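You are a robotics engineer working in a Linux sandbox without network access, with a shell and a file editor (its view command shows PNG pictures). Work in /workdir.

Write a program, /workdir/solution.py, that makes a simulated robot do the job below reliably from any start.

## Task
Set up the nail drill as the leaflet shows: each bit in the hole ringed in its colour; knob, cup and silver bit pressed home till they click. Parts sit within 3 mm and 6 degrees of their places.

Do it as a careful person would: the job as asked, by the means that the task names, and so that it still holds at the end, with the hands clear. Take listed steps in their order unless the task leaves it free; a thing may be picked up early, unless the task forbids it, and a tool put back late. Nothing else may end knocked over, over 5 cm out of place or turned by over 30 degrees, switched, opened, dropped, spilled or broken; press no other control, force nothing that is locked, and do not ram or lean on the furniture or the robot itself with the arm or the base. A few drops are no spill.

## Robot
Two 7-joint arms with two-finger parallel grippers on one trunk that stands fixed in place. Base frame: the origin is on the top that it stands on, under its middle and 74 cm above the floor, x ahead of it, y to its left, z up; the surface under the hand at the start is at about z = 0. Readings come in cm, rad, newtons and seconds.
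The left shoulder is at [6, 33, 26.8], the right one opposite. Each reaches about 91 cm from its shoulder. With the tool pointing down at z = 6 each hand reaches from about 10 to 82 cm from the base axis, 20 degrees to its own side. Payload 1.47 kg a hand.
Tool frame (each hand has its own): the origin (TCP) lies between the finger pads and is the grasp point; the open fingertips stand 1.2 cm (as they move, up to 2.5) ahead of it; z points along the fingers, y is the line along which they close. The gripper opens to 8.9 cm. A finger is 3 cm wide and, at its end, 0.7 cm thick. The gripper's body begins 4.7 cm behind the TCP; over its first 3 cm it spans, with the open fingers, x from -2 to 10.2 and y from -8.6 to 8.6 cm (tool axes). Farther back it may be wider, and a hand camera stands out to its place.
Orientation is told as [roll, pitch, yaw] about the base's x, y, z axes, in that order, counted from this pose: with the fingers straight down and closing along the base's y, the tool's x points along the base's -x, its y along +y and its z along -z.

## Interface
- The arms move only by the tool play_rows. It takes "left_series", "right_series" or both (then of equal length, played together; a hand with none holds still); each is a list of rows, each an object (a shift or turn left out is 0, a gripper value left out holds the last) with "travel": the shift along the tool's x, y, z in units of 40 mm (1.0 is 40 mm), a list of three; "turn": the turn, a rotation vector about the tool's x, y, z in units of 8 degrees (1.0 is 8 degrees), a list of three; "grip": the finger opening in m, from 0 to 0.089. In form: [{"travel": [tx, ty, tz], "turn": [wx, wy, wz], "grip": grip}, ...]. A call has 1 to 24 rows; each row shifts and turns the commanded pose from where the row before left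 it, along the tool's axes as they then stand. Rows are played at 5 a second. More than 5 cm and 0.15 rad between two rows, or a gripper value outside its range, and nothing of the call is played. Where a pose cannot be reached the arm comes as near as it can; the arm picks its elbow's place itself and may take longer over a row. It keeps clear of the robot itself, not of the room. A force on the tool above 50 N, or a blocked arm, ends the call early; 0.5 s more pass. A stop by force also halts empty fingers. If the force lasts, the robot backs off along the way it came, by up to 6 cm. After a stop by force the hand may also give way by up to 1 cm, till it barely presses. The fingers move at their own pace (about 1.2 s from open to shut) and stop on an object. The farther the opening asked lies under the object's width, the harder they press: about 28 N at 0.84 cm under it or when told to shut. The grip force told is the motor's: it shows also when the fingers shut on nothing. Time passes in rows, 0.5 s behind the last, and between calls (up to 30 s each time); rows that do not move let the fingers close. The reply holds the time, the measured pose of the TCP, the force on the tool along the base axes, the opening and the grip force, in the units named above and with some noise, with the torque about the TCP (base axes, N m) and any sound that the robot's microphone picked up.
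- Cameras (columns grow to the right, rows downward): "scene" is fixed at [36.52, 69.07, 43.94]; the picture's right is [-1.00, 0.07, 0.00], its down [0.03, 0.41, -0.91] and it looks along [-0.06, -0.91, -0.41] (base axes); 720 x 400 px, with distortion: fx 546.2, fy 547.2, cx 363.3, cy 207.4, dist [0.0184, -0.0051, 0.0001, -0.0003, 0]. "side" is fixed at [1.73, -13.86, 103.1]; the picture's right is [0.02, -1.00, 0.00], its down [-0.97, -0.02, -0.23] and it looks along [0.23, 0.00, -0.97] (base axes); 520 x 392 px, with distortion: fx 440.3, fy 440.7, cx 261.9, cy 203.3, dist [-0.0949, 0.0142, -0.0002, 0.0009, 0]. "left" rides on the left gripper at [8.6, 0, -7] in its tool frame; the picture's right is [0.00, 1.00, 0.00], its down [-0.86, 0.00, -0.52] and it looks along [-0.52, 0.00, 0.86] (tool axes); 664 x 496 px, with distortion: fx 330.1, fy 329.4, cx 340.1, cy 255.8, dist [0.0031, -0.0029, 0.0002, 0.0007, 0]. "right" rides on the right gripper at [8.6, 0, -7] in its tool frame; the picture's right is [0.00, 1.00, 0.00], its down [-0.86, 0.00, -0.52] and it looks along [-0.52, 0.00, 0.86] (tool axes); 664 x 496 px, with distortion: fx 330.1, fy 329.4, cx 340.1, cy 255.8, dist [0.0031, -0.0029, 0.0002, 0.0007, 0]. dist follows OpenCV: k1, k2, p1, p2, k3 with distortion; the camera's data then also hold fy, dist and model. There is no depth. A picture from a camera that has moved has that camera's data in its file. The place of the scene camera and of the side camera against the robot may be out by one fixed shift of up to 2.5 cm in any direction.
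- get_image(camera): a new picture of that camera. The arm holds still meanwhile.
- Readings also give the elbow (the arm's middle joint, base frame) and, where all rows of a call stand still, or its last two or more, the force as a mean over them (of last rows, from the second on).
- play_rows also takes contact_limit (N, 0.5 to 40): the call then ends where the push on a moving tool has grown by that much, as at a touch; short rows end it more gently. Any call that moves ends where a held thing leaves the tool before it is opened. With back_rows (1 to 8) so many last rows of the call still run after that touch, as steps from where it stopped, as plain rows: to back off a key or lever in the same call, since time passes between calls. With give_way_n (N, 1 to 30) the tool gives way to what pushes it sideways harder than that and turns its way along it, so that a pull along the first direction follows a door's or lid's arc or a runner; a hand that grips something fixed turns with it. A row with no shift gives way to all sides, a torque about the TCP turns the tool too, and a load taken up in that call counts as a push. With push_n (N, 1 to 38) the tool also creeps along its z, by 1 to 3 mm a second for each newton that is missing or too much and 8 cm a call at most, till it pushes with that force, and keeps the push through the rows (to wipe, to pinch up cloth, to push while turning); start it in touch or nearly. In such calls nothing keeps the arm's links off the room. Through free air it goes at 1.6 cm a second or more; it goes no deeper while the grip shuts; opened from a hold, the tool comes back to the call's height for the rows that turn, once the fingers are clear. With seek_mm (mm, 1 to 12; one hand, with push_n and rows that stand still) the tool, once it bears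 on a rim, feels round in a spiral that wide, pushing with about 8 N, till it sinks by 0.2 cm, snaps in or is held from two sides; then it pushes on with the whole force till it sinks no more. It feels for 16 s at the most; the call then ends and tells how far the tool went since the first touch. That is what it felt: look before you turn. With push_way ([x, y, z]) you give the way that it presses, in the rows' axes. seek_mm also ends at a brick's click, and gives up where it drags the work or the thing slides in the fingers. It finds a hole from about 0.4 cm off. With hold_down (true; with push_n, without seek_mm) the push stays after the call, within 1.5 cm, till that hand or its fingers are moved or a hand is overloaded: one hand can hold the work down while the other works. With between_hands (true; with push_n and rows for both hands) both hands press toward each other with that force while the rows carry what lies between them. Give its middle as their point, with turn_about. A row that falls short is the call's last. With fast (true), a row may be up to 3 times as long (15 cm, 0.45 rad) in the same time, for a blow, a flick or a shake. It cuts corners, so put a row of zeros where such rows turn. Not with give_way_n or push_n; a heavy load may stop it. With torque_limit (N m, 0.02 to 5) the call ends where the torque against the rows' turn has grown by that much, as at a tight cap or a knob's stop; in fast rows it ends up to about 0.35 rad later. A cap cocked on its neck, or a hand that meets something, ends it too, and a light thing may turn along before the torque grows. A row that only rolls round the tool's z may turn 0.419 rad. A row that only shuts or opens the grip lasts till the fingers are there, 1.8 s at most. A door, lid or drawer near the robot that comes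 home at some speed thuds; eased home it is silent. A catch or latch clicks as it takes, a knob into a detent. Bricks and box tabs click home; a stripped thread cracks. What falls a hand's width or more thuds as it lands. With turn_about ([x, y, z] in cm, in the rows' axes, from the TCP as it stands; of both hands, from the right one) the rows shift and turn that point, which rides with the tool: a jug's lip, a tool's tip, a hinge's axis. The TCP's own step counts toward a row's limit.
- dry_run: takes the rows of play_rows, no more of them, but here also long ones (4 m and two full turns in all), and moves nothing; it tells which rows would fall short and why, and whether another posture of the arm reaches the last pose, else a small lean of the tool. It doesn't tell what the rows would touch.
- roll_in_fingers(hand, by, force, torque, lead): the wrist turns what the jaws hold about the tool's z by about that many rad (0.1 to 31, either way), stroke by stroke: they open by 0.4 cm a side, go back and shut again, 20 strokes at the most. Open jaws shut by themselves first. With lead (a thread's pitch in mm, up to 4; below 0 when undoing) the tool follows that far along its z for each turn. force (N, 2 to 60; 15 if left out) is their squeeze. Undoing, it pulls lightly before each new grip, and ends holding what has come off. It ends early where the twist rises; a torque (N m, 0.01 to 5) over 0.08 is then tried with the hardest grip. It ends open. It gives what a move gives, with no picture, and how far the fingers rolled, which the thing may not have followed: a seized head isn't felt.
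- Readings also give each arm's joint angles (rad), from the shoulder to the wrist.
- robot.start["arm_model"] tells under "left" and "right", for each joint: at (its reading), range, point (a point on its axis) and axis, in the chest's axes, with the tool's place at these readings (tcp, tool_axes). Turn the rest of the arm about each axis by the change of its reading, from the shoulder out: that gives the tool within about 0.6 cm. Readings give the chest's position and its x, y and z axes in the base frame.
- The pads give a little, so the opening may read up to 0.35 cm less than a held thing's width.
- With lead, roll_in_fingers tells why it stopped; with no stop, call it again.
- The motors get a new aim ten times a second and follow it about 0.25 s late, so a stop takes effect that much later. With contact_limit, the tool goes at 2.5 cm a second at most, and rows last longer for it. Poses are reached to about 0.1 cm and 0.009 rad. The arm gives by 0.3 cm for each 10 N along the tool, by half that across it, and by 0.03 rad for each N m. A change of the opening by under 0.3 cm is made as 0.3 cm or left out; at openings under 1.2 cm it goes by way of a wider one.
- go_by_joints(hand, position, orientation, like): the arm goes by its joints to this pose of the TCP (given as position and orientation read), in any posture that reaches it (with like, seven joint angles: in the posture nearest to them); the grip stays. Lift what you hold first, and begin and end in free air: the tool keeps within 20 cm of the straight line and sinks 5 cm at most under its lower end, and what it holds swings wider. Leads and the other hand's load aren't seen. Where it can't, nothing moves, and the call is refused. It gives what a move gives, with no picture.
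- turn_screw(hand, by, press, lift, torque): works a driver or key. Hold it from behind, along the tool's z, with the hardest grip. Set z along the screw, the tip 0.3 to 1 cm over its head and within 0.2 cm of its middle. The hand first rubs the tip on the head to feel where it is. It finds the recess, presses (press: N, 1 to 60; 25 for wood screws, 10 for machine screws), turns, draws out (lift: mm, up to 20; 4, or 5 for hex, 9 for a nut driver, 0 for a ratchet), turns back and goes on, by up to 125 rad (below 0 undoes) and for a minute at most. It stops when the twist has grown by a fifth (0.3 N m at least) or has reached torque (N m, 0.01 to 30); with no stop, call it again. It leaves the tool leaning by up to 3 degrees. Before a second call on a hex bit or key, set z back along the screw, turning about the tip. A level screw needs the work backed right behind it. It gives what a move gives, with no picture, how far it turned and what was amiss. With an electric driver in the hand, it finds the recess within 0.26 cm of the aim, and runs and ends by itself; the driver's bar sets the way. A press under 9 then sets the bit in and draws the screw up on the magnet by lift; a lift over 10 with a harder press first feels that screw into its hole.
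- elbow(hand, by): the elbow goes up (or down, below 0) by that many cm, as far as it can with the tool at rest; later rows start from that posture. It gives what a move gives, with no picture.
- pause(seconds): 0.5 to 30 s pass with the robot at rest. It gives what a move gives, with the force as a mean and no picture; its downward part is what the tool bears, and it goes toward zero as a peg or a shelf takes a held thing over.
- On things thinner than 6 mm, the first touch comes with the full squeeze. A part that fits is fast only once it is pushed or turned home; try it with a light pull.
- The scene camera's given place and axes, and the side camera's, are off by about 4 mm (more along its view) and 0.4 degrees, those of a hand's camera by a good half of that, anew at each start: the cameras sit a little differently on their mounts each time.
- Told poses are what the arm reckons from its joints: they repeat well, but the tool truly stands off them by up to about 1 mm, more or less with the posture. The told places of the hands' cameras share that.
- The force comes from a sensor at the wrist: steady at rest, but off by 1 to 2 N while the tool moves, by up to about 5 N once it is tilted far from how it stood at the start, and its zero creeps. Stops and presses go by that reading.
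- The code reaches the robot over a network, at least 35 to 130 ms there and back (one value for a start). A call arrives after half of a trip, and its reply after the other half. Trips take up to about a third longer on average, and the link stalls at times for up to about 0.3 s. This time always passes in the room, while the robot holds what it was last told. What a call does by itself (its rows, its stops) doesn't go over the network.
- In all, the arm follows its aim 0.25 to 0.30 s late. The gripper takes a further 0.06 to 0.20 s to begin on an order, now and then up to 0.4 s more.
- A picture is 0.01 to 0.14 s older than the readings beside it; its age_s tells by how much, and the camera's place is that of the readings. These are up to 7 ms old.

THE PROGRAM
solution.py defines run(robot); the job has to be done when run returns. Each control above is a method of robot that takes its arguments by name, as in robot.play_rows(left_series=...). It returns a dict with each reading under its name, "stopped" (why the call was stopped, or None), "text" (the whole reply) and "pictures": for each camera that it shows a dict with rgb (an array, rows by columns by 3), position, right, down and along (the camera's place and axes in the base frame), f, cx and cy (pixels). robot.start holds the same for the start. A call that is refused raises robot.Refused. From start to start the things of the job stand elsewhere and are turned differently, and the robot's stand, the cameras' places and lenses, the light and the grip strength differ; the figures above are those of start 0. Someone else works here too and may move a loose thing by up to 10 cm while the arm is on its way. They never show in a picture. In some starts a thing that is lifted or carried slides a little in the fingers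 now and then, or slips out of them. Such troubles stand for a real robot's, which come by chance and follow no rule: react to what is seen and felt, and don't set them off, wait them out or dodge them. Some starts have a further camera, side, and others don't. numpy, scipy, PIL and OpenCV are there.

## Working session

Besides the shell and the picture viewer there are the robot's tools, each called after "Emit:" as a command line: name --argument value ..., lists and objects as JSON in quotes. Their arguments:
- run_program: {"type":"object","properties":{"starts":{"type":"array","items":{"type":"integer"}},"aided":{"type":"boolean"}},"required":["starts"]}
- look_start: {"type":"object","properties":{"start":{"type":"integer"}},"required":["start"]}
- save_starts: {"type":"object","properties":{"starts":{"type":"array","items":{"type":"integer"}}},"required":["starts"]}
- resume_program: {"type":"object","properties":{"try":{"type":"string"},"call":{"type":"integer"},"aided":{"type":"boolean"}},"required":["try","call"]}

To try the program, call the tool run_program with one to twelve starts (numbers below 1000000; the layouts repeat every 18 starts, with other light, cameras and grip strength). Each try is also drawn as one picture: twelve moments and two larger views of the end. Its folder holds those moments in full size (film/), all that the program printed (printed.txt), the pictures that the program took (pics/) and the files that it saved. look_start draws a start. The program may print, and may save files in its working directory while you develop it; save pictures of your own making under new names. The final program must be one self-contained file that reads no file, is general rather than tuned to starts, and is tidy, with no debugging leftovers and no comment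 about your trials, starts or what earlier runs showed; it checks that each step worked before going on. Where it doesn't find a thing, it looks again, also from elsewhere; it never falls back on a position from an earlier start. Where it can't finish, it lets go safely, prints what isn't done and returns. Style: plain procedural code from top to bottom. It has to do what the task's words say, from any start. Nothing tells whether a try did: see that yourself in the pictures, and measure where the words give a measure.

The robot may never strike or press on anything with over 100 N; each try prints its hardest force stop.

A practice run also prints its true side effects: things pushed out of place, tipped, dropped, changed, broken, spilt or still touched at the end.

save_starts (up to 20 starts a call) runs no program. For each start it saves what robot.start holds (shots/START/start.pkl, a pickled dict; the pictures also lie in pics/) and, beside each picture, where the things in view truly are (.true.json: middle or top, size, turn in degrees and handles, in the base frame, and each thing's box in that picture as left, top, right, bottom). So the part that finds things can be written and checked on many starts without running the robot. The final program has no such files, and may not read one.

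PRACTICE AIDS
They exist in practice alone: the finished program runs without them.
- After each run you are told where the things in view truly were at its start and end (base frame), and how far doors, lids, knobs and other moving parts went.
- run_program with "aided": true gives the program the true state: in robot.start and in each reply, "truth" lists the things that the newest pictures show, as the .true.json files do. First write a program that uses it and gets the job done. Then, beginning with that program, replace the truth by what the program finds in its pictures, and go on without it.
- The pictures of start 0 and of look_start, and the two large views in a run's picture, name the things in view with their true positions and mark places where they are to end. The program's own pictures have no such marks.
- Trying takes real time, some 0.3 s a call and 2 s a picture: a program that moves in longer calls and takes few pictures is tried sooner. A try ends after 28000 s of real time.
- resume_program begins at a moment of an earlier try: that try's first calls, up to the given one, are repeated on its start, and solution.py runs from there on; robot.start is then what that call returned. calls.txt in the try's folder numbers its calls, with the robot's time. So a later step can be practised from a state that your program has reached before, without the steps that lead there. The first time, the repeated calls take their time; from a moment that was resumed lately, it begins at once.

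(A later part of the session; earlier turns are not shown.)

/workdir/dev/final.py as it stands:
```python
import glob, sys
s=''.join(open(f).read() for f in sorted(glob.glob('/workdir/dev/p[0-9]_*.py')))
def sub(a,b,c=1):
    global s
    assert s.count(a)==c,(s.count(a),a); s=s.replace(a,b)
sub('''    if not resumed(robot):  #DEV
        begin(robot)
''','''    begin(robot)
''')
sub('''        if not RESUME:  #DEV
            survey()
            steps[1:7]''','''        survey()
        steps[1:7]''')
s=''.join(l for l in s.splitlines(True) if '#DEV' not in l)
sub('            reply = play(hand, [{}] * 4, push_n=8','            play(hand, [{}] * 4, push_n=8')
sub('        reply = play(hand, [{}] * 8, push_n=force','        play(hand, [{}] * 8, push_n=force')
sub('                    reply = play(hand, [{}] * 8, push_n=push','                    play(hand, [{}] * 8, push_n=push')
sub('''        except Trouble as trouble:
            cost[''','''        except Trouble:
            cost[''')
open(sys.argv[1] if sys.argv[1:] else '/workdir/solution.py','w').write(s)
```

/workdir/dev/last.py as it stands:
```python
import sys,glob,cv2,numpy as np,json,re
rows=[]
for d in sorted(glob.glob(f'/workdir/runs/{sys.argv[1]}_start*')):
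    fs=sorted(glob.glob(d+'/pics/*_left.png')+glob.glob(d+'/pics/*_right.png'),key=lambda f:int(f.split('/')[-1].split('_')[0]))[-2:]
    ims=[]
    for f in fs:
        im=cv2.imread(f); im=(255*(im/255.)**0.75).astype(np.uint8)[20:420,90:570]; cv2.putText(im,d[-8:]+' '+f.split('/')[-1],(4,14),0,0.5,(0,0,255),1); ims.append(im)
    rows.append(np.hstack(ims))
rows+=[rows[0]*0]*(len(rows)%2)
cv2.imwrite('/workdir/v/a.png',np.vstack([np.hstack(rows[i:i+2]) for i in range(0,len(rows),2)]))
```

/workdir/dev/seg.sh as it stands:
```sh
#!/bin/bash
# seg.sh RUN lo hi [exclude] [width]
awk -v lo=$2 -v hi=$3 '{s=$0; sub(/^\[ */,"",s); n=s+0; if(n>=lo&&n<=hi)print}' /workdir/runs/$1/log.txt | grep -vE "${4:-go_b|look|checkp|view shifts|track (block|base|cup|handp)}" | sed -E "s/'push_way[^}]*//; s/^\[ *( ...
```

View /workdir/runs/042_start120/film.png

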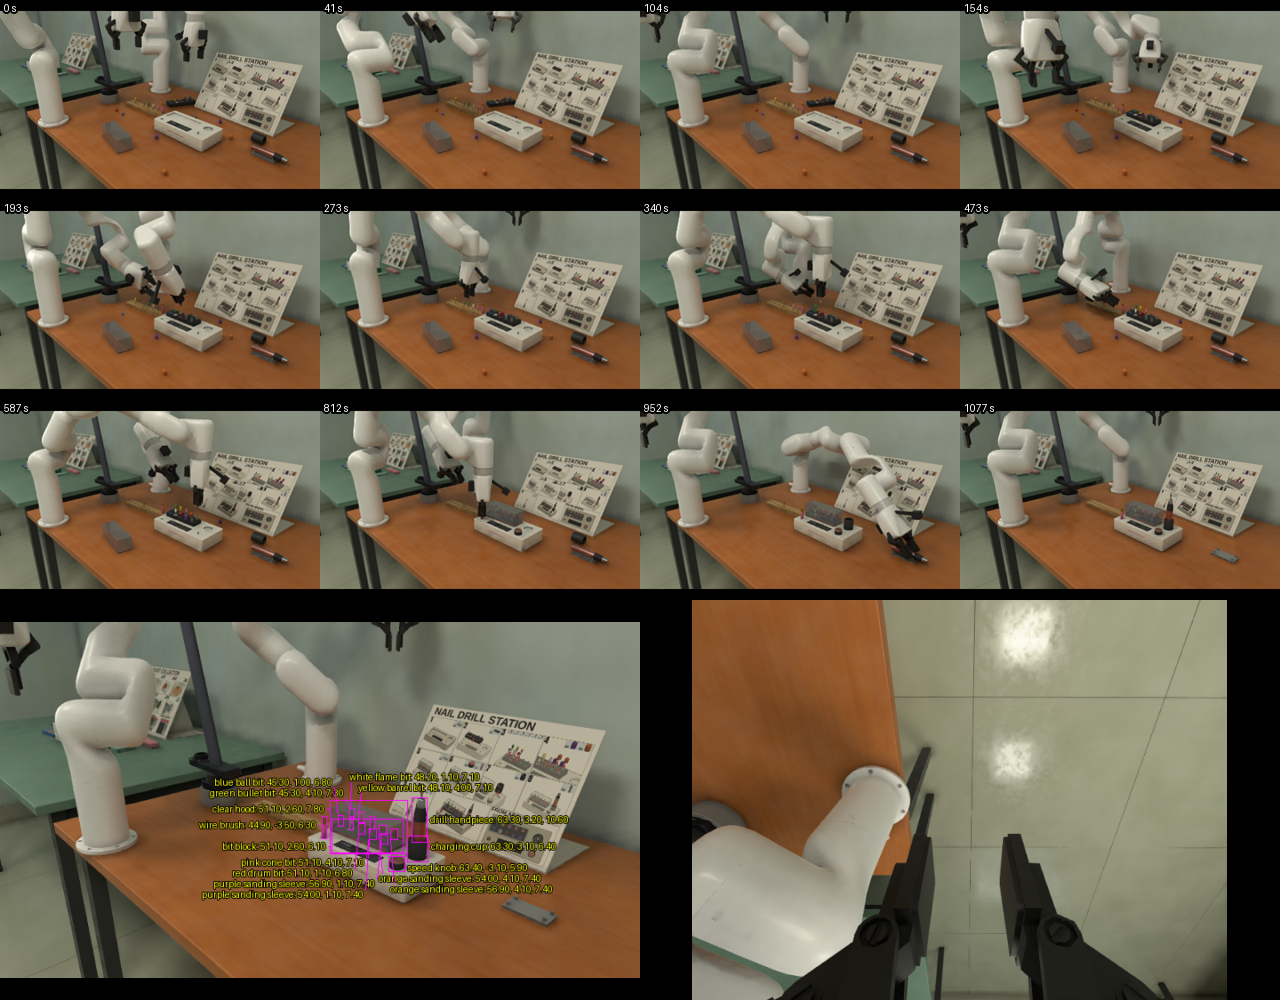

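```bash
cd /workdir; dev/seg.sh 042_start156 516 532 xxxx 220; dev/seg.sh 042_start138 508 518 xxxx 200; grep -E "^ *52[3-7]" runs/042_start156/calls.txt | cut -c1-400; ls runs/042_start156/c*.pkl | tail -4
```

```text
516 play r 10 {cl: 5} [46.93, -15.86, 3.09] F [-0.3, 0.2, -0.2] w 4.0 g 0.1   
516 pick landing [-0.01  0.04  0.  ]
517 play r 1  [46.92, -15.86, 3.09] F [-0.4, 0.1, -0.2] w 2.36 g 27.3   
518 play r 6  [46.86, -15.84, 7.65] F [-0.4, 0.0, -1.3] w 2.36 g 26.7   
519 go_b r 0  [48.14, -15.74, 19.13] F [-0.3, 0.0, -1.1] w 2.36 g 27.3  dq0.00 q[0.3 0.2 0.1 1.9 0.1 1.3 0.3]  
520 go_b r 0  [63.54, 1.13, 22.98] F [0.2, 0.1, -0.9] w 2.36 g 27.1  dq0.01 q[ 0.1  0.6  0.1  1.6  1.4  1.2 -2.2]  
521 go_b r 0  [63.44, 1.24, 19.91] F [-0.1, 0.0, -0.8] w 2.36 g 26.3  dq0.02 q[ 0.1  0.6  0.1  1.6  1.4  1.2 -2.2]  
522 go_b l 0  [56.7, 23.41, 34.58] F [0.4, -0.7, 0.7] w 3.08 g 0.0  dq0.03 q[-0.5 -0.4  0.7  2.3 -0.   0.5 -1. ]  
522 REFUSED go_by_joints it found no way there; nothing moved [-0.07  0.03  0.94  2.55 -0.4  -0.91 -0.74]
523 go_b l 0  [49.81, -4.01, 33.26] F [-2.3, -1.2, 0.2] w 3.08 g 0.2  dq0.11 q[-0.1 -0.1  0.8  2.5 -0.2 -0.4 -0.9]  
524 go_b l 0  [34.4, -14.33, 35.7] F [-3.8, -1.4, -1.4] w 3.08 g 0.0  dq0.12 q[ 0.   0.   0.8  2.6 -0.4 -0.9 -0.7]  
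525 go_b l 0  [50.63, 11.33, 32.27] F [-2.9, -2.5, -0.4] w 3.08 g 0.1  dq1.31 q[ 1.3  0.6 -1.2  2.6 -0.2 -1.7 -0. ]  
526 go_b l 0  [49.1, 5.68, 26.42] F [-3.0, -1.9, -0.1] w 3.08 g 0.1  dq0.04 q[ 0.7  0.4 -0.3  2.7 -0.3 -1.5 -0.5]  
527 go_b l 0  [53.06, 11.4, 17.26] F [-2.0, -1.4, 0.1] w 3.08 g 0.0  dq0.00 q[ 0.3  0.3 -0.   2.7 -0.3 -1.  -0.5]  
528 go_b l 0  [52.49, 10.5, 17.27] F [-1.8, -1.0, 0.4] w 3.08 g 0.1  dq0.01 q[ 0.1  0.3  0.2  2.7 -0.3 -0.9 -0.6]  
528 watch cost 1.1 of 0.7
529 look right [63.44  1.14 19.87] z[-0.01  0.96 -0.27] yaw89.9
530 look left [52.51 10.56 17.34] z[ 0.74 -0.5  -0.45] yaw-92.1
530 track base with cup 0.74 of 1 first 0.74 moved [-0.01  0.04  0.03] [ 0.    0.   -0.02]
530 track base with cup 0.79 of 1 first 0.79 moved [-0.07  0.01  0.02] [-0.11 -0.15  0.09]
530 view shifts [-0.07 -0.13 -0.02] [0.08 0.11 0.02]
530 track handpiece 0.68 of 12 first 0.59 moved [-0.04  0.03 -0.16] [-0.05  0.2   0.  ]
530 track handpiece 0.25 of 7 first 0.19 moved [-0.22 -0.06  0.3 ] [-0.    6.49 -0.  ]
530 track handpiece 0.22 of 7 first 0.17 moved [-0.11  0.01  0.45] [ 0.   -4.92 -0.  ]
530 track handpiece 0.17 of 7 first 0.13 moved [ 0.2  -0.13 -1.02] [-0.   -4.91 -0.  ]
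530 track handpiece 0.15 of 7 first 0.11 moved [ 0.42  0.02 -0.2 ] [ 0.   -4.57 -0.  ]
530 track handpiece 0.15 of 7 first 0.15 moved [ 0.07  0.01 -0.04] [0.66 0.79 0.  ]
530 track handpiece 0.14 of 7 first 0.13 moved [ 0.3  -0.09  0.08] [ 0.    5.12 -0.  ]
530 track handpiece 0.15 of 7 first 0.15 moved [-0.04 -0.06  0.06] [ 0.94 -0.36 -0.  ]
530 track handpiece 0.25 of 7 first 0.25 moved [ 0.02 -0.09  0.04] [0.19 0.61 0.  ]
530 track handpiece 0.13 of 7 first 0.13 moved [ 0.01  0.08 -0.02] [-0.91  0.8   0.  ]
530 track handpiece 0.11 of 7 first 0.08 moved [0.09 0.05 0.33] [-0.   -0.15 -0.  ]
530 track handpiece 0.14 of 7 first 0.14 moved [0.03 0.11 0.  ] [-0.52 -3.7  -0.  ]
530 track handpiece 0.17 of 7 first 0.13 moved [-0.58  0.03  0.84] [-0.   -7.13 -0.  ]
530 track handpiece 0.17 of 7 first 0.15 moved [-0.28  0.08  0.22] [ 0.   -6.34 -0.  ]
530 track handpiece 0.23 of 7 first 0.15 moved [-0.54  0.04  0.23] [  0.   -11.92  -0.  ]
530 track handpiece 0.24 of 7 first 0.24 moved [-0.1  -0.01  0.08] [-0.91  1.03 -0.  ]
530 tumbled 0.68 0.25 0.96
530 part vs seat 0.68 [-0.    0.08  8.27] z[0.   0.01 1.  ] yaw90.0
531 play r 1  [63.55, 1.06, 19.74] F [-0.1, 0.0, -1.0] w 2.36 g 27.3   
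532 play r 7 {cl: 6} [63.35, 1.1, 16.42] F [0.1, 0.1, -0.9] w 2.36 g 27.2   
508 look left [79.22  8.14  8.93] z[ 0.7  -0.02 -0.71] yaw-2.4
508 recheck handpiece 0.7 [79.02  8.11  1.8 ] z[ 1.   -0.04  0.  ] yaw87.6 -> [79.05  8.23  1.82] z[ 1.   -0.04  0.  ] yaw87.6
509 play l 2  [80.4, 8.24, 7.64] F [-0.3, 0.3, 0.4] w 4.0 g 0.1   
510 play l 14 {cl: 5} [84.48, 7.89, 3.65] F [-0.8, 0.2, 0.0] w 4.0 g 0.1   
510 pick landing [ 0.02 -0.11 -0.01]
511 play l 1  [84.49, 7.93, 3.65] F [-0.4, 0.1, 0.6] w 2.36 g 25.6   
512 play l 10  [79.2, 8.05, 8.99] F [-0.7, 0.3, -1.2] w 2.36 g 26.0   
512 aside handpiece 1.8 [29.94 -7.43  3.18] z[-0.   -0.71 -0.71] yaw-89.8
513 go_b l 0  [60.03, -15.09, 16.63] F [-0.3, 0.5, -0.7] w 2.36 g 26.2  dq0.03 q[ 0.5  0.6  0.1  1.6 -1.7 -0.   1.4]  
513 REFUSED go_by_joints it found no way there; nothing moved [ 0.51  0.32  0.07  2.48 -1.36 -0.63  0.48]
513 REFUSED go_by_joints it found no way there; nothing moved [ 0.52  0.45  0.08  2.12 -1.5  -0.39  0.84]
514 go_b l 0  [49.44, -13.27, 12.36] F [-0.3, 0.2, -0.8] w 2.36 g 26.4  dq0.12 q[ 0.6  0.5  0.   1.9 -1.7 -0.3  1.2]  
515 go_b l 0  [41.62, -11.41, 10.79] F [-0.7, 0.5, -0.7] w 2.36 g 26.3  dq0.02 q[ 0.5  0.4  0.1  2.1 -1.5 -0.4  0.8]  
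516 go_b l 0  [29.93, -7.46, 10.79] F [-0.7, 0.4, -0.7] w 2.36 g 25.8  dq0.05 q[ 0.5  0.3  0.1  2.5 -1.4 -0.6  0.5]  
517 go_b l 0  [30.01, -7.45, 7.73] F [-0.9, 0.4, -0.9] w 2.36 g 25.9  dq0.01 q[ 0.5  0.4  0.1  2.5 -1.2 -0.7  0.3]  
518 play l 20 {cl: 4} [29.88, -7.54, 3.05] F [-0.3, 0.3, 0.2] w 2.36 g 26.1  STOP row 20
523 913.2 s go_by_joints
524 914.6 s go_by_joints
525 917.7 s go_by_joints
526 920.0 s go_by_joints
527 921.3 s go_by_joints
runs/042_start156/c0415.pkl
runs/042_start156/c0444.pkl
runs/042_start156/c0490.pkl
runs/042_start156/c0543.pkl
```

```bash
cd /workdir; python dev/final.py; python dev/lint.py solution.py; python -m pyflakes solution.py; cp solution.py bak/final2.py; diff bak/final1.py solution.py; wc -l solution.py
```

```text
89c89
< WRIST_BALL = 17  # the first of them that belongs to the wrist
---
> ELBOW_BALL, WRIST_BALL = 10, 17  # the one at the elbow, and the first that belongs to the wrist
472a473,478
> def elbow_over_tool(hand, q):
>     """How much higher the elbow is than the tool; asked for a lower elbow, the arm may choose a posture of its own."""
>     links = link_poses(hand, q)
>     return arm_balls(hand, links)[:, ELBOW_BALL, 2] - (links[:, 6] @ W["arm"][hand]["tool"])[:, 2, 3]
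> 
> 
527c533
<         fits = (room > 1.0) & (q[:, 3] > 0.5)
---
>         fits = (room > 1.0) & (q[:, 3] > 0.5) & (elbow_over_tool(hand, q) > 1)
542c548
< def route_aims(hand, ends, slabs, lane):
---
> def route_aims(hand, ends, room, lane):
561c567
<         yield from np.repeat(aims[(free_room(hand, aims, slabs) > 3) & (aims[:, 3] > 0.6)][:50], 2, 0)
---
>         yield from np.repeat(aims[(room(aims) > 3) & (aims[:, 3] > 0.6)][:50], 2, 0)
573,575c579,587
<     """Postures that lead to the goal through free air, or None; a load is carried as low and straight as can be."""
<     for margin, lane in ((2.2, 3.5), (1.8, 9), (1.5, 18)) * (hand in W["held"]) + ((2.5, np.inf), (1.5, np.inf)):
<         way = find_way(hand, goal, margin, lane)
---
>     """Postures that lead to the goal through free air, or None; a load is carried as low and straight as can be.
> 
>     The tool goes higher than the elbow only as a last resort, and never beside a wall.
>     """
>     terms = [(2.2, 3.5, 0), (1.8, 9, 0), (1.5, 18, 0)] * (hand in W["held"]) + [(2.5, np.inf, 0), (1.5, np.inf, 1)]
>     if gaps(W["arm"][hand]["point"][0], W["walls"]) > 40:
>         terms += [(1.5, np.inf, 10), (1.5, np.inf, np.inf)]
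>     for margin, lane, leeway in terms:
>         way = find_way(hand, goal, margin, lane, leeway)
581c593
< def find_way(hand, goal, margin, lane):
---
> def find_way(hand, goal, margin, lane, leeway):
584c596,600
<     end_room, end_places = free_room(hand, ends, slabs) - 0.3, tool_poses(hand, ends)[:, :3, 3]
---
> 
>     def room(q):
>         return np.minimum(free_room(hand, q, slabs), elbow_over_tool(hand, q) + leeway)
> 
>     end_room, end_places = room(ends) - 0.3, tool_poses(hand, ends)[:, :3, 3]
597c613
<             tight = np.flatnonzero((free_room(hand, q, slabs) < need) | shunned)
---
>             tight = np.flatnonzero((room(q) < need) | shunned)
610c626
<     for count, aim in enumerate(route_aims(hand, ends, slabs, lane)):
---
>     for count, aim in enumerate(route_aims(hand, ends, room, lane)):
678a695,705
> def go_to(hand, q):
>     """One move by joints; None if the arm refuses it."""
>     tool = tool_poses(hand, q)[0]
>     angles = Rotation.from_matrix(tool[:3, :3] @ TOOL_DOWN).as_euler("xyz")
>     try:
>         return note(W["robot"].go_by_joints(hand=hand, position=tool[:3, 3].tolist(), orientation=angles.tolist(),
>                                             like=q.tolist()))
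>     except W["robot"].Refused:
>         return None
> 
> 
680c707,710
<     """One move by joints, halved where the tool would stray from its straight line or the arm refuses it."""
---
>     """A move by joints, halved where the tool would stray from its straight line or the arm refuses it.
> 
>     An arm that meets something goes back the way it came.
>     """
682,683c712
<     tools = tool_poses(hand, q)
<     places = tools[:, :3, 3]
---
>     places = tool_poses(hand, q)[:, :3, 3]
686,697c715,723
<         angles = Rotation.from_matrix(tools[-1, :3, :3] @ TOOL_DOWN).as_euler("xyz")
<         try:
<             reply = note(W["robot"].go_by_joints(hand=hand, position=places[-1].tolist(), orientation=angles.tolist(),
<                                                  like=goal.tolist()))
<             if reply["stopped"]:
<                 raise Trouble(f"the {hand} arm was stopped on its way: {reply['stopped']}")
<             if np.abs(W["q"][hand] - goal).max() < 0.7:
<                 return True
<             halvings = 0
<         except W["robot"].Refused:
<             pass
<         if not halvings:
---
>         reply = go_to(hand, goal)
>         if reply and reply["stopped"]:
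>             if "left the tool" not in reply["stopped"]:
>                 W["refused"][hand].append(goal)
>                 go_to(hand, q[0])
>             raise Trouble(f"the {hand} arm was stopped on its way: {reply['stopped']}")
>         if reply and np.abs(W["q"][hand] - goal).max() < 0.7:
>             return True
>         if reply or not halvings:
2419 solution.py
python3.13: No module named pyflakes
```

Emit:
run_program --starts '[174,124,125,126,127,128]'

```text
start 174: the program ran to its end; ended at 1032 s after 603 calls; force stops 0; side effects: none; picture: runs/043_start174/film.png
truly, at the start (base frame, cm): bit block middle [30.8, 24.3, 1.7], turned 64.0 degrees; green bullet bit middle [26.5, 5.2, 3.0], turned -177.0 degrees; yellow barrel bit middle [16.9, 4.7, 2.8], turned -177.0 degrees; pink cone bit middle [32.9, 5.6, 2.8], turned -177.0 degrees; blue ball bit middle [20.5, -5.7, 0.4], turned 43.0 degrees; white flame bit middle [29.7, 5.4, 2.8], turned -177.0 degrees; red drum bit middle [14.3, -5.2, 0.6], turned 53.0 degrees; wire brush middle [36.0, 5.7, 3.7], turned -177.0 degrees; orange sanding sleeve middle [69.3, 10.1, 1.0], turned 86.0 degrees; orange sanding sleeve middle [67.2, -23.8, 1.0], turned 92.0 degrees; purple sanding sleeve middle [58.4, 19.3, 1.0], turned -110.0 degrees; purple sanding sleeve middle [49.1, -10.6, 1.0], turned 94.0 degrees; clear hood middle [40.9, -23.4, 2.8], turned -12.0 degrees; drill handpiece middle [85.0, 7.9, 1.8], turned 88.0 degrees; speed knob middle [47.6, 14.2, 0.9], turned 119.0 degrees; charging cup middle [77.7, 15.4, 1.8], turned 176.0 degrees
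truly, at the end (base frame, cm): bit block middle [51.2, 2.5, 6.1], turned 0.0 degrees; green bullet bit middle [45.4, 4.0, 7.3], turned -159.0 degrees; yellow barrel bit middle [48.3, 3.9, 7.1], turned 133.0 degrees; pink cone bit middle [51.2, 4.0, 7.1], turned -135.0 degrees; blue ball bit middle [45.5, 0.9, 6.8], turned -162.0 degrees; white flame bit middle [48.4, 1.1, 7.1], turned 158.0 degrees; red drum bit middle [51.2, 0.9, 6.8], turned 172.0 degrees; wire brush middle [45.0, -3.5, 6.3], turned 90.0 degrees; orange sanding sleeve middle [57.1, 4.0, 7.4], turned 0.0 degrees; orange sanding sleeve middle [54.2, 4.0, 7.4], turned 119.0 degrees; purple sanding sleeve middle [54.2, 1.0, 7.4], turned -108.0 degrees; purple sanding sleeve middle [57.1, 1.0, 7.4], turned 163.0 degrees; clear hood middle [51.3, 2.5, 7.8], turned 0.0 degrees; drill handpiece middle [63.6, 2.8, 10.6], turned -78.0 degrees; speed knob middle [63.5, -3.4, 5.9], turned -172.0 degrees; charging cup middle [63.5, 2.8, 6.4], turned -77.0 degrees
the cup has to be taken anew
the handpiece has to be taken anew
The nail drill is set up.

start 124: the program ran to its end; ended at 1151 s after 626 calls; force stops 0; side effects: none; picture: runs/043_start124/film.png
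truly, at the start (base frame, cm): bit block middle [35.1, 50.7, 1.7], turned -16.0 degrees; green bullet bit middle [28.0, 28.9, 3.0], turned 85.0 degrees; yellow barrel bit middle [28.8, 38.5, 2.8], turned 85.0 degrees; pink cone bit middle [27.5, 22.5, 2.8], turned 85.0 degrees; blue ball bit middle [34.9, 14.7, 0.4], turned 49.0 degrees; white flame bit middle [27.7, 25.7, 2.8], turned 85.0 degrees; red drum bit middle [18.2, 44.0, 0.6], turned 171.0 degrees; wire brush middle [27.2, 19.5, 3.7], turned 85.0 degrees; orange sanding sleeve middle [28.0, -31.7, 1.0], turned -27.0 degrees; purple sanding sleeve middle [16.2, -33.8, 1.0], turned -123.0 degrees; clear hood middle [43.5, 25.6, 2.8], turned -81.0 degrees; drill handpiece middle [35.2, -22.0, 1.8], turned -13.0 degrees; speed knob middle [-3.3, -19.3, 0.9], turned 116.0 degrees; charging cup middle [27.6, -25.8, 1.8], turned -19.0 degrees; silver carbide bit middle [28.3, 32.1, 2.7], turned 85.0 degrees; nail drill leaflet middle [59.0, -3.9, 13.3], turned -90.0 degrees
truly, at the end (base frame, cm): bit block middle [27.4, 3.8, 6.1], turned -90.0 degrees; yellow barrel bit middle [28.9, 6.7, 7.1], turned 47.0 degrees; pink cone bit middle [28.9, 3.7, 7.1], turned 44.0 degrees; blue ball bit middle [26.0, 9.6, 6.8], turned 108.0 degrees; red drum bit middle [26.0, 3.8, 6.8], turned 106.0 degrees; wire brush middle [21.5, 10.1, 6.3], turned 113.0 degrees; orange sanding sleeve middle [28.9, 0.8, 7.4], turned -43.0 degrees; purple sanding sleeve middle [25.9, 0.8, 7.4], turned -25.0 degrees; purple sanding sleeve middle [25.9, -2.1, 7.4], turned 72.0 degrees; clear hood middle [27.4, 3.8, 7.8], turned -90.0 degrees; drill handpiece middle [27.9, -8.5, 10.6], turned -148.0 degrees; speed knob middle [21.7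, -8.5, 5.9], turned 112.0 degrees; charging cup middle [27.9, -8.5, 6.4], turned 80.0 degrees; silver carbide bit middle [27.9, -8.5, 17.0], turned -27.0 degrees; bit strip middle [28.1, 30.5, 1.0], turned -95.0 degrees
the fingers did not close on the white bit
the cup has to be taken anew
The nail drill is set up.

start 125: the program ran to its end; ended at 880 s after 542 calls; force stops 0; side effects: none; picture: runs/043_start125/film.png
truly, at the start (base frame, cm): bit block middle [12.5, 17.6, 1.7], turned -104.0 degrees; green bullet bit middle [33.0, 24.7, 3.0], turned 89.0 degrees; yellow barrel bit middle [33.1, 34.3, 2.8], turned 89.0 degrees; pink cone bit middle [32.9, 18.3, 2.8], turned 89.0 degrees; blue ball bit middle [20.4, 3.3, 0.4], turned -136.0 degrees; white flame bit middle [32.9, 21.5, 2.8], turned 89.0 degrees; red drum bit middle [38.9, 37.4, 0.6], turned 57.0 degrees; wire brush middle [32.8, 15.2, 3.7], turned 89.0 degrees; orange sanding sleeve middle [44.0, -10.2, 1.0], turned -105.0 degrees; orange sanding sleeve middle [38.6, -37.1, 1.0], turned -26.0 degrees; purple sanding sleeve middle [23.7, -33.4, 1.0], turned -136.0 degrees; purple sanding sleeve middle [14.3, -20.3, 1.0], turned 129.0 degrees; clear hood middle [51.2, 19.0, 2.8], turned -137.0 degrees; drill handpiece middle [40.5, -28.3, 1.8], turned 15.0 degrees; speed knob middle [17.7, -32.4, 0.9], turned 120.0 degrees; charging cup middle [42.3, 5.6, 1.8], turned 143.0 degrees
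truly, at the end (base frame, cm): bit block middle [32.6, -1.6, 6.1], turned -90.0 degrees; green bullet bit middle [34.0, 4.2, 7.3], turned 20.0 degrees; pink cone bit middle [34.0, -1.6, 7.1], turned 44.0 degrees; red drum bit middle [31.1, -1.6, 6.8], turned 81.0 degrees; wire brush middle [26.6, 4.6, 6.3], turned 45.0 degrees; orange sanding sleeve middle [34.1, -7.3, 7.4], turned -92.0 degrees; orange sanding sleeve middle [34.1, -4.4, 7.4], turned 68.0 degrees; purple sanding sleeve middle [31.1, -4.4, 7.4], turned -116.0 degrees; purple sanding sleeve middle [31.1, -7.3, 7.4], turned 116.0 degrees; clear hood middle [32.6, -1.5, 7.8], turned -90.0 degrees; drill handpiece middle [32.9, -13.9, 10.6], turned -123.0 degrees; speed knob middle [26.7, -13.8, 5.9], turned 77.0 degrees; charging cup middle [32.9, -13.9, 6.4], turned 80.0 degrees; silver carbide bit middle [32.9, -13.8, 17.0], turned -177.0 degrees; bit strip middle [33.1, 26.4, 1.0], turned -91.0 degrees
The nail drill is set up.

start 126: the program ran to its end; ended at 1005 s after 591 calls; force stops 0; side effects: none; picture: runs/043_start126/film.png
truly, at the start (base frame, cm): bit block middle [19.1, 13.6, 1.7], turned -96.0 degrees; green bullet bit middle [36.4, 12.8, 3.0], turned 91.0 degrees; yellow barrel bit middle [36.2, 22.4, 2.8], turned 91.0 degrees; pink cone bit middle [36.5, 6.4, 2.8], turned 91.0 degrees; blue ball bit middle [6.2, -7.1, 0.4], turned 63.0 degrees; white flame bit middle [36.4, 9.6, 2.8], turned 91.0 degrees; red drum bit middle [62.1, 4.3, 0.6], turned -24.0 degrees; wire brush middle [36.5, 3.3, 3.7], turned 91.0 degrees; orange sanding sleeve middle [39.8, -20.1, 1.0], turned 155.0 degrees; orange sanding sleeve middle [19.6, -16.3, 1.0],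 turned 48.0 degrees; purple sanding sleeve middle [15.2, -20.1, 1.0], turned 161.0 degrees; purple sanding sleeve middle [22.6, -47.7, 1.0], turned 38.0 degrees; clear hood middle [46.0, 12.8, 2.8], turned -81.0 degrees; drill handpiece middle [38.2, -36.1, 1.8], turned -21.0 degrees; speed knob middle [17.8, -52.0, 0.9], turned 120.0 degrees; charging cup middle [14.1, -8.6, 1.8], turned -48.0 degrees
truly, at the end (base frame, cm): bit block middle [32.4, -11.3, 6.1], turned -91.0 degrees; green bullet bit middle [33.9, -5.6, 7.3], turned 44.0 degrees; yellow barrel bit middle [33.9, -8.5, 7.1], turned 67.0 degrees; pink cone bit middle [34.0, -11.3, 7.1], turned 44.0 degrees; blue ball bit middle [30.9, -5.6, 6.8], turned 85.0 degrees; white flame bit middle [31.0, -8.4, 7.1], turned 88.0 degrees; red drum bit middle [31.0, -11.2, 6.8], turned -74.0 degrees; wire brush middle [26.5, -5.1, 6.3], turned 112.0 degrees; orange sanding sleeve middle [33.9, -17.1, 7.4], turned -107.0 degrees; orange sanding sleeve middle [33.9, -14.2, 7.4], turned 159.0 degrees; purple sanding sleeve middle [30.9, -17.1, 7.4], turned -83.0 degrees; purple sanding sleeve middle [30.9, -14.2, 7.4], turned 75.0 degrees; clear hood middle [32.4, -11.3, 7.8], turned -91.0 degrees; drill handpiece middle [32.8, -23.6, 10.6], turned -147.0 degrees; speed knob middle [26.5, -23.6, 5.9], turned -164.0 degrees; charging cup middle [32.7, -23.6, 6.4], turned -57.0 degrees
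the red bit has to be taken anew
the fingers did not close on the orange sleeve 1
the cup has to be taken anew
The nail drill is set up.

start 127: the program ran to its end; ended at 898 s after 537 calls; force stops 0; side effects: none; picture: runs/043_start127/film.png
truly, at the start (base frame, cm): bit block middle [4.5, -18.0, 1.7], turned 136.0 degrees; green bullet bit middle [34.9, 3.1, 3.0], turned 91.0 degrees; yellow barrel bit middle [34.7, 12.7, 2.8], turned 91.0 degrees; pink cone bit middle [35.0, -3.3, 2.8], turned 91.0 degrees; blue ball bit middle [29.6, -2.9, 0.4], turned 23.0 degrees; white flame bit middle [34.9, -0.1, 2.8], turned 91.0 degrees; red drum bit middle [24.8, 7.4, 0.6], turned 15.0 degrees; wire brush middle [35.0, -6.4, 3.7], turned 91.0 degrees; orange sanding sleeve middle [36.4, -52.9, 1.0], turned 13.0 degrees; orange sanding sleeve middle [28.8, -44.5, 1.0], turned 81.0 degrees; purple sanding sleeve middle [33.1, -51.4, 1.0], turned 111.0 degrees; purple sanding sleeve middle [28.5, -60.3, 1.0], turned -76.0 degrees; clear hood middle [46.8, 6.2, 2.8], turned 91.0 degrees; drill handpiece middle [40.5, -46.9, 1.8], turned -1.0 degrees; speed knob middle [18.5, -48.6, 0.9], turned 57.0 degrees; charging cup middle [47.5, -41.0, 1.8], turned 150.0 degrees
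truly, at the end (base frame, cm): bit block middle [32.6, -21.1, 6.1], turned -90.0 degrees; green bullet bit middle [34.1, -15.4, 7.3], turned -159.0 degrees; yellow barrel bit middle [34.0, -18.2, 7.1], turned 90.0 degrees; pink cone bit middle [34.0, -21.1, 7.1], turned -45.0 degrees; blue ball bit middle [31.0, -15.3, 6.8], turned 9.0 degrees; white flame bit middle [31.1, -18.3, 7.1], turned 68.0 degrees; red drum bit middle [31.1, -21.1, 6.8], turned 47.0 degrees; wire brush middle [26.5, -15.0, 6.3], turned 45.0 degrees; orange sanding sleeve middle [34.1, -26.9, 7.4], turned 148.0 degrees; orange sanding sleeve middle [34.0, -24.0, 7.4], turned -93.0 degrees; purple sanding sleeve middle [31.1, -24.0, 7.4], turned 127.0 degrees; purple sanding sleeve middle [31.1, -27.0, 7.4], turned -62.0 degrees; clear hood middle [32.6, -21.2, 7.8], turned 90.0 degrees; drill handpiece middle [33.0, -33.4, 10.6], turned -147.0 degrees; speed knob middle [26.7, -33.5, 5.9], turned -143.0 degrees; charging cup middle [32.9, -33.5, 6.4], turned -115.0 degrees
stopped with the block: stopped in row 6 (left hand): the held thing left the tool; the commanded pose is now the measured one
The nail drill is set up.

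start 128: the program ran to its end; ended at 974 s after 581 calls; force stops 0; side effects: none; picture: runs/043_start128/film.png
truly, at the start (base frame, cm): bit block middle [13.7, 63.5, 1.7], turned 97.0 degrees; green bullet bit middle [33.2, 51.6, 3.0], turned 87.0 degrees; yellow barrel bit middle [33.8, 61.2, 2.8], turned 87.0 degrees; pink cone bit middle [32.9, 45.2, 2.8], turned 87.0 degrees; blue ball bit middle [14.7, 39.8, 0.4], turned 3.0 degrees; white flame bit middle [33.0, 48.4, 2.8], turned 87.0 degrees; red drum bit middle [20.7, 58.3, 0.6], turned -50.0 degrees; wire brush middle [32.6, 42.1, 3.7], turned 87.0 degrees; orange sanding sleeve middle [25.8, 5.6, 1.0], turned -92.0 degrees; orange sanding sleeve middle [7.5, 16.1, 1.0], turned -52.0 degrees; purple sanding sleeve middle [31.2, 6.8, 1.0], turned 74.0 degrees; purple sanding sleeve middle [45.1, 19.9, 1.0], turned 99.0 degrees; clear hood middle [42.7, 58.6, 2.8], turned 74.0 degrees; drill handpiece middle [41.8, -0.9, 1.8], turned 8.0 degrees; speed knob middle [49.6, 20.2, 0.9], turned 28.0 degrees; charging cup middle [18.7, 27.5, 1.8], turned 26.0 degrees
truly, at the end (base frame, cm): bit block middle [32.5, 28.8, 6.1], turned -90.0 degrees; green bullet bit middle [34.0, 34.6, 7.3], turned -23.0 degrees; yellow barrel bit middle [33.9, 31.8, 7.1], turned 1.0 degrees; pink cone bit middle [33.9, 28.9, 7.1], turned -21.0 degrees; blue ball bit middle [30.9, 34.6, 6.8], turned -126.0 degrees; white flame bit middle [30.9, 31.7, 7.1], turned 0.0 degrees; red drum bit middle [31.1, 28.8, 6.8], turned -144.0 degrees; wire brush middle [26.5, 35.0, 6.3], turned 22.0 degrees; orange sanding sleeve middle [34.0, 26.0, 7.4], turned -96.0 degrees; orange sanding sleeve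 middle [34.1, 23.0, 7.4], turned -150.0 degrees; purple sanding sleeve middle [31.0, 23.1, 7.4], turned 106.0 degrees; purple sanding sleeve middle [31.0, 26.0, 7.4], turned 125.0 degrees; clear hood middle [32.5, 28.9, 7.8], turned 90.0 degrees; drill handpiece middle [32.9, 16.6, 10.6], turned 79.0 degrees; speed knob middle [26.7, 16.5, 5.9], turned -8.0 degrees; charging cup middle [32.9, 16.5, 6.4], turned -33.0 degrees
the blue bit has to be taken anew
the cup has to be taken anew
The nail drill is set up.
```

```bash
cd /workdir; python dev/last.py 043; cp v/a.png v/b.png; cat dev/blk.py; python dev/blk.py 043_start124:27.4:3.8 043_start125:32.6:-1.6
```

```text
import sys,glob,cv2,numpy as np,json
rows=[]
for a in sys.argv[1:]:
    d,x,y=a.split(':'); P=np.array([float(x),float(y),8.0]); C=[]
    fs=sorted(glob.glob(f'/workdir/runs/{d}/pics/*_left.png')+glob.glob(f'/workdir/runs/{d}/pics/*_right.png'),key=lambda f:int(f.split('/')[-1].split('_')[0]))
    for f in fs[int(len(fs)*0.55):]:
        c=json.load(open(f[:-4]+'.json')); v=P-c['position']; z=v@c['along']
        if z<5: continue
        u=np.array([v@c['right'],v@c['down']])/z*c['f']+(c['cx'],c['cy'])
        if 120<u[0]<540 and 90<u[1]<270 and z<32: C.append((f,u,z))
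    ims=[]
    for f,u,z in [C[i] for i in np.linspace(0,len(C)-1,5).astype(int)]:
        s=380/(19*330/z); M=np.array([[s,0,190-s*u[0]],[0,s,190-s*u[1]]])
        im=cv2.warpAffine((255*(cv2.imread(f)/255.)**0.75).astype(np.uint8),M,(380,380),flags=cv2.INTER_CUBIC); cv2.putText(im,d[-8:]+' '+f.split('/')[-1],(4,14),0,0.5,(0,0,255),1); ims.append(im)
    rows.append(np.hstack(ims))
cv2.imwrite('/workdir/v/a.png',np.vstack(rows))
```

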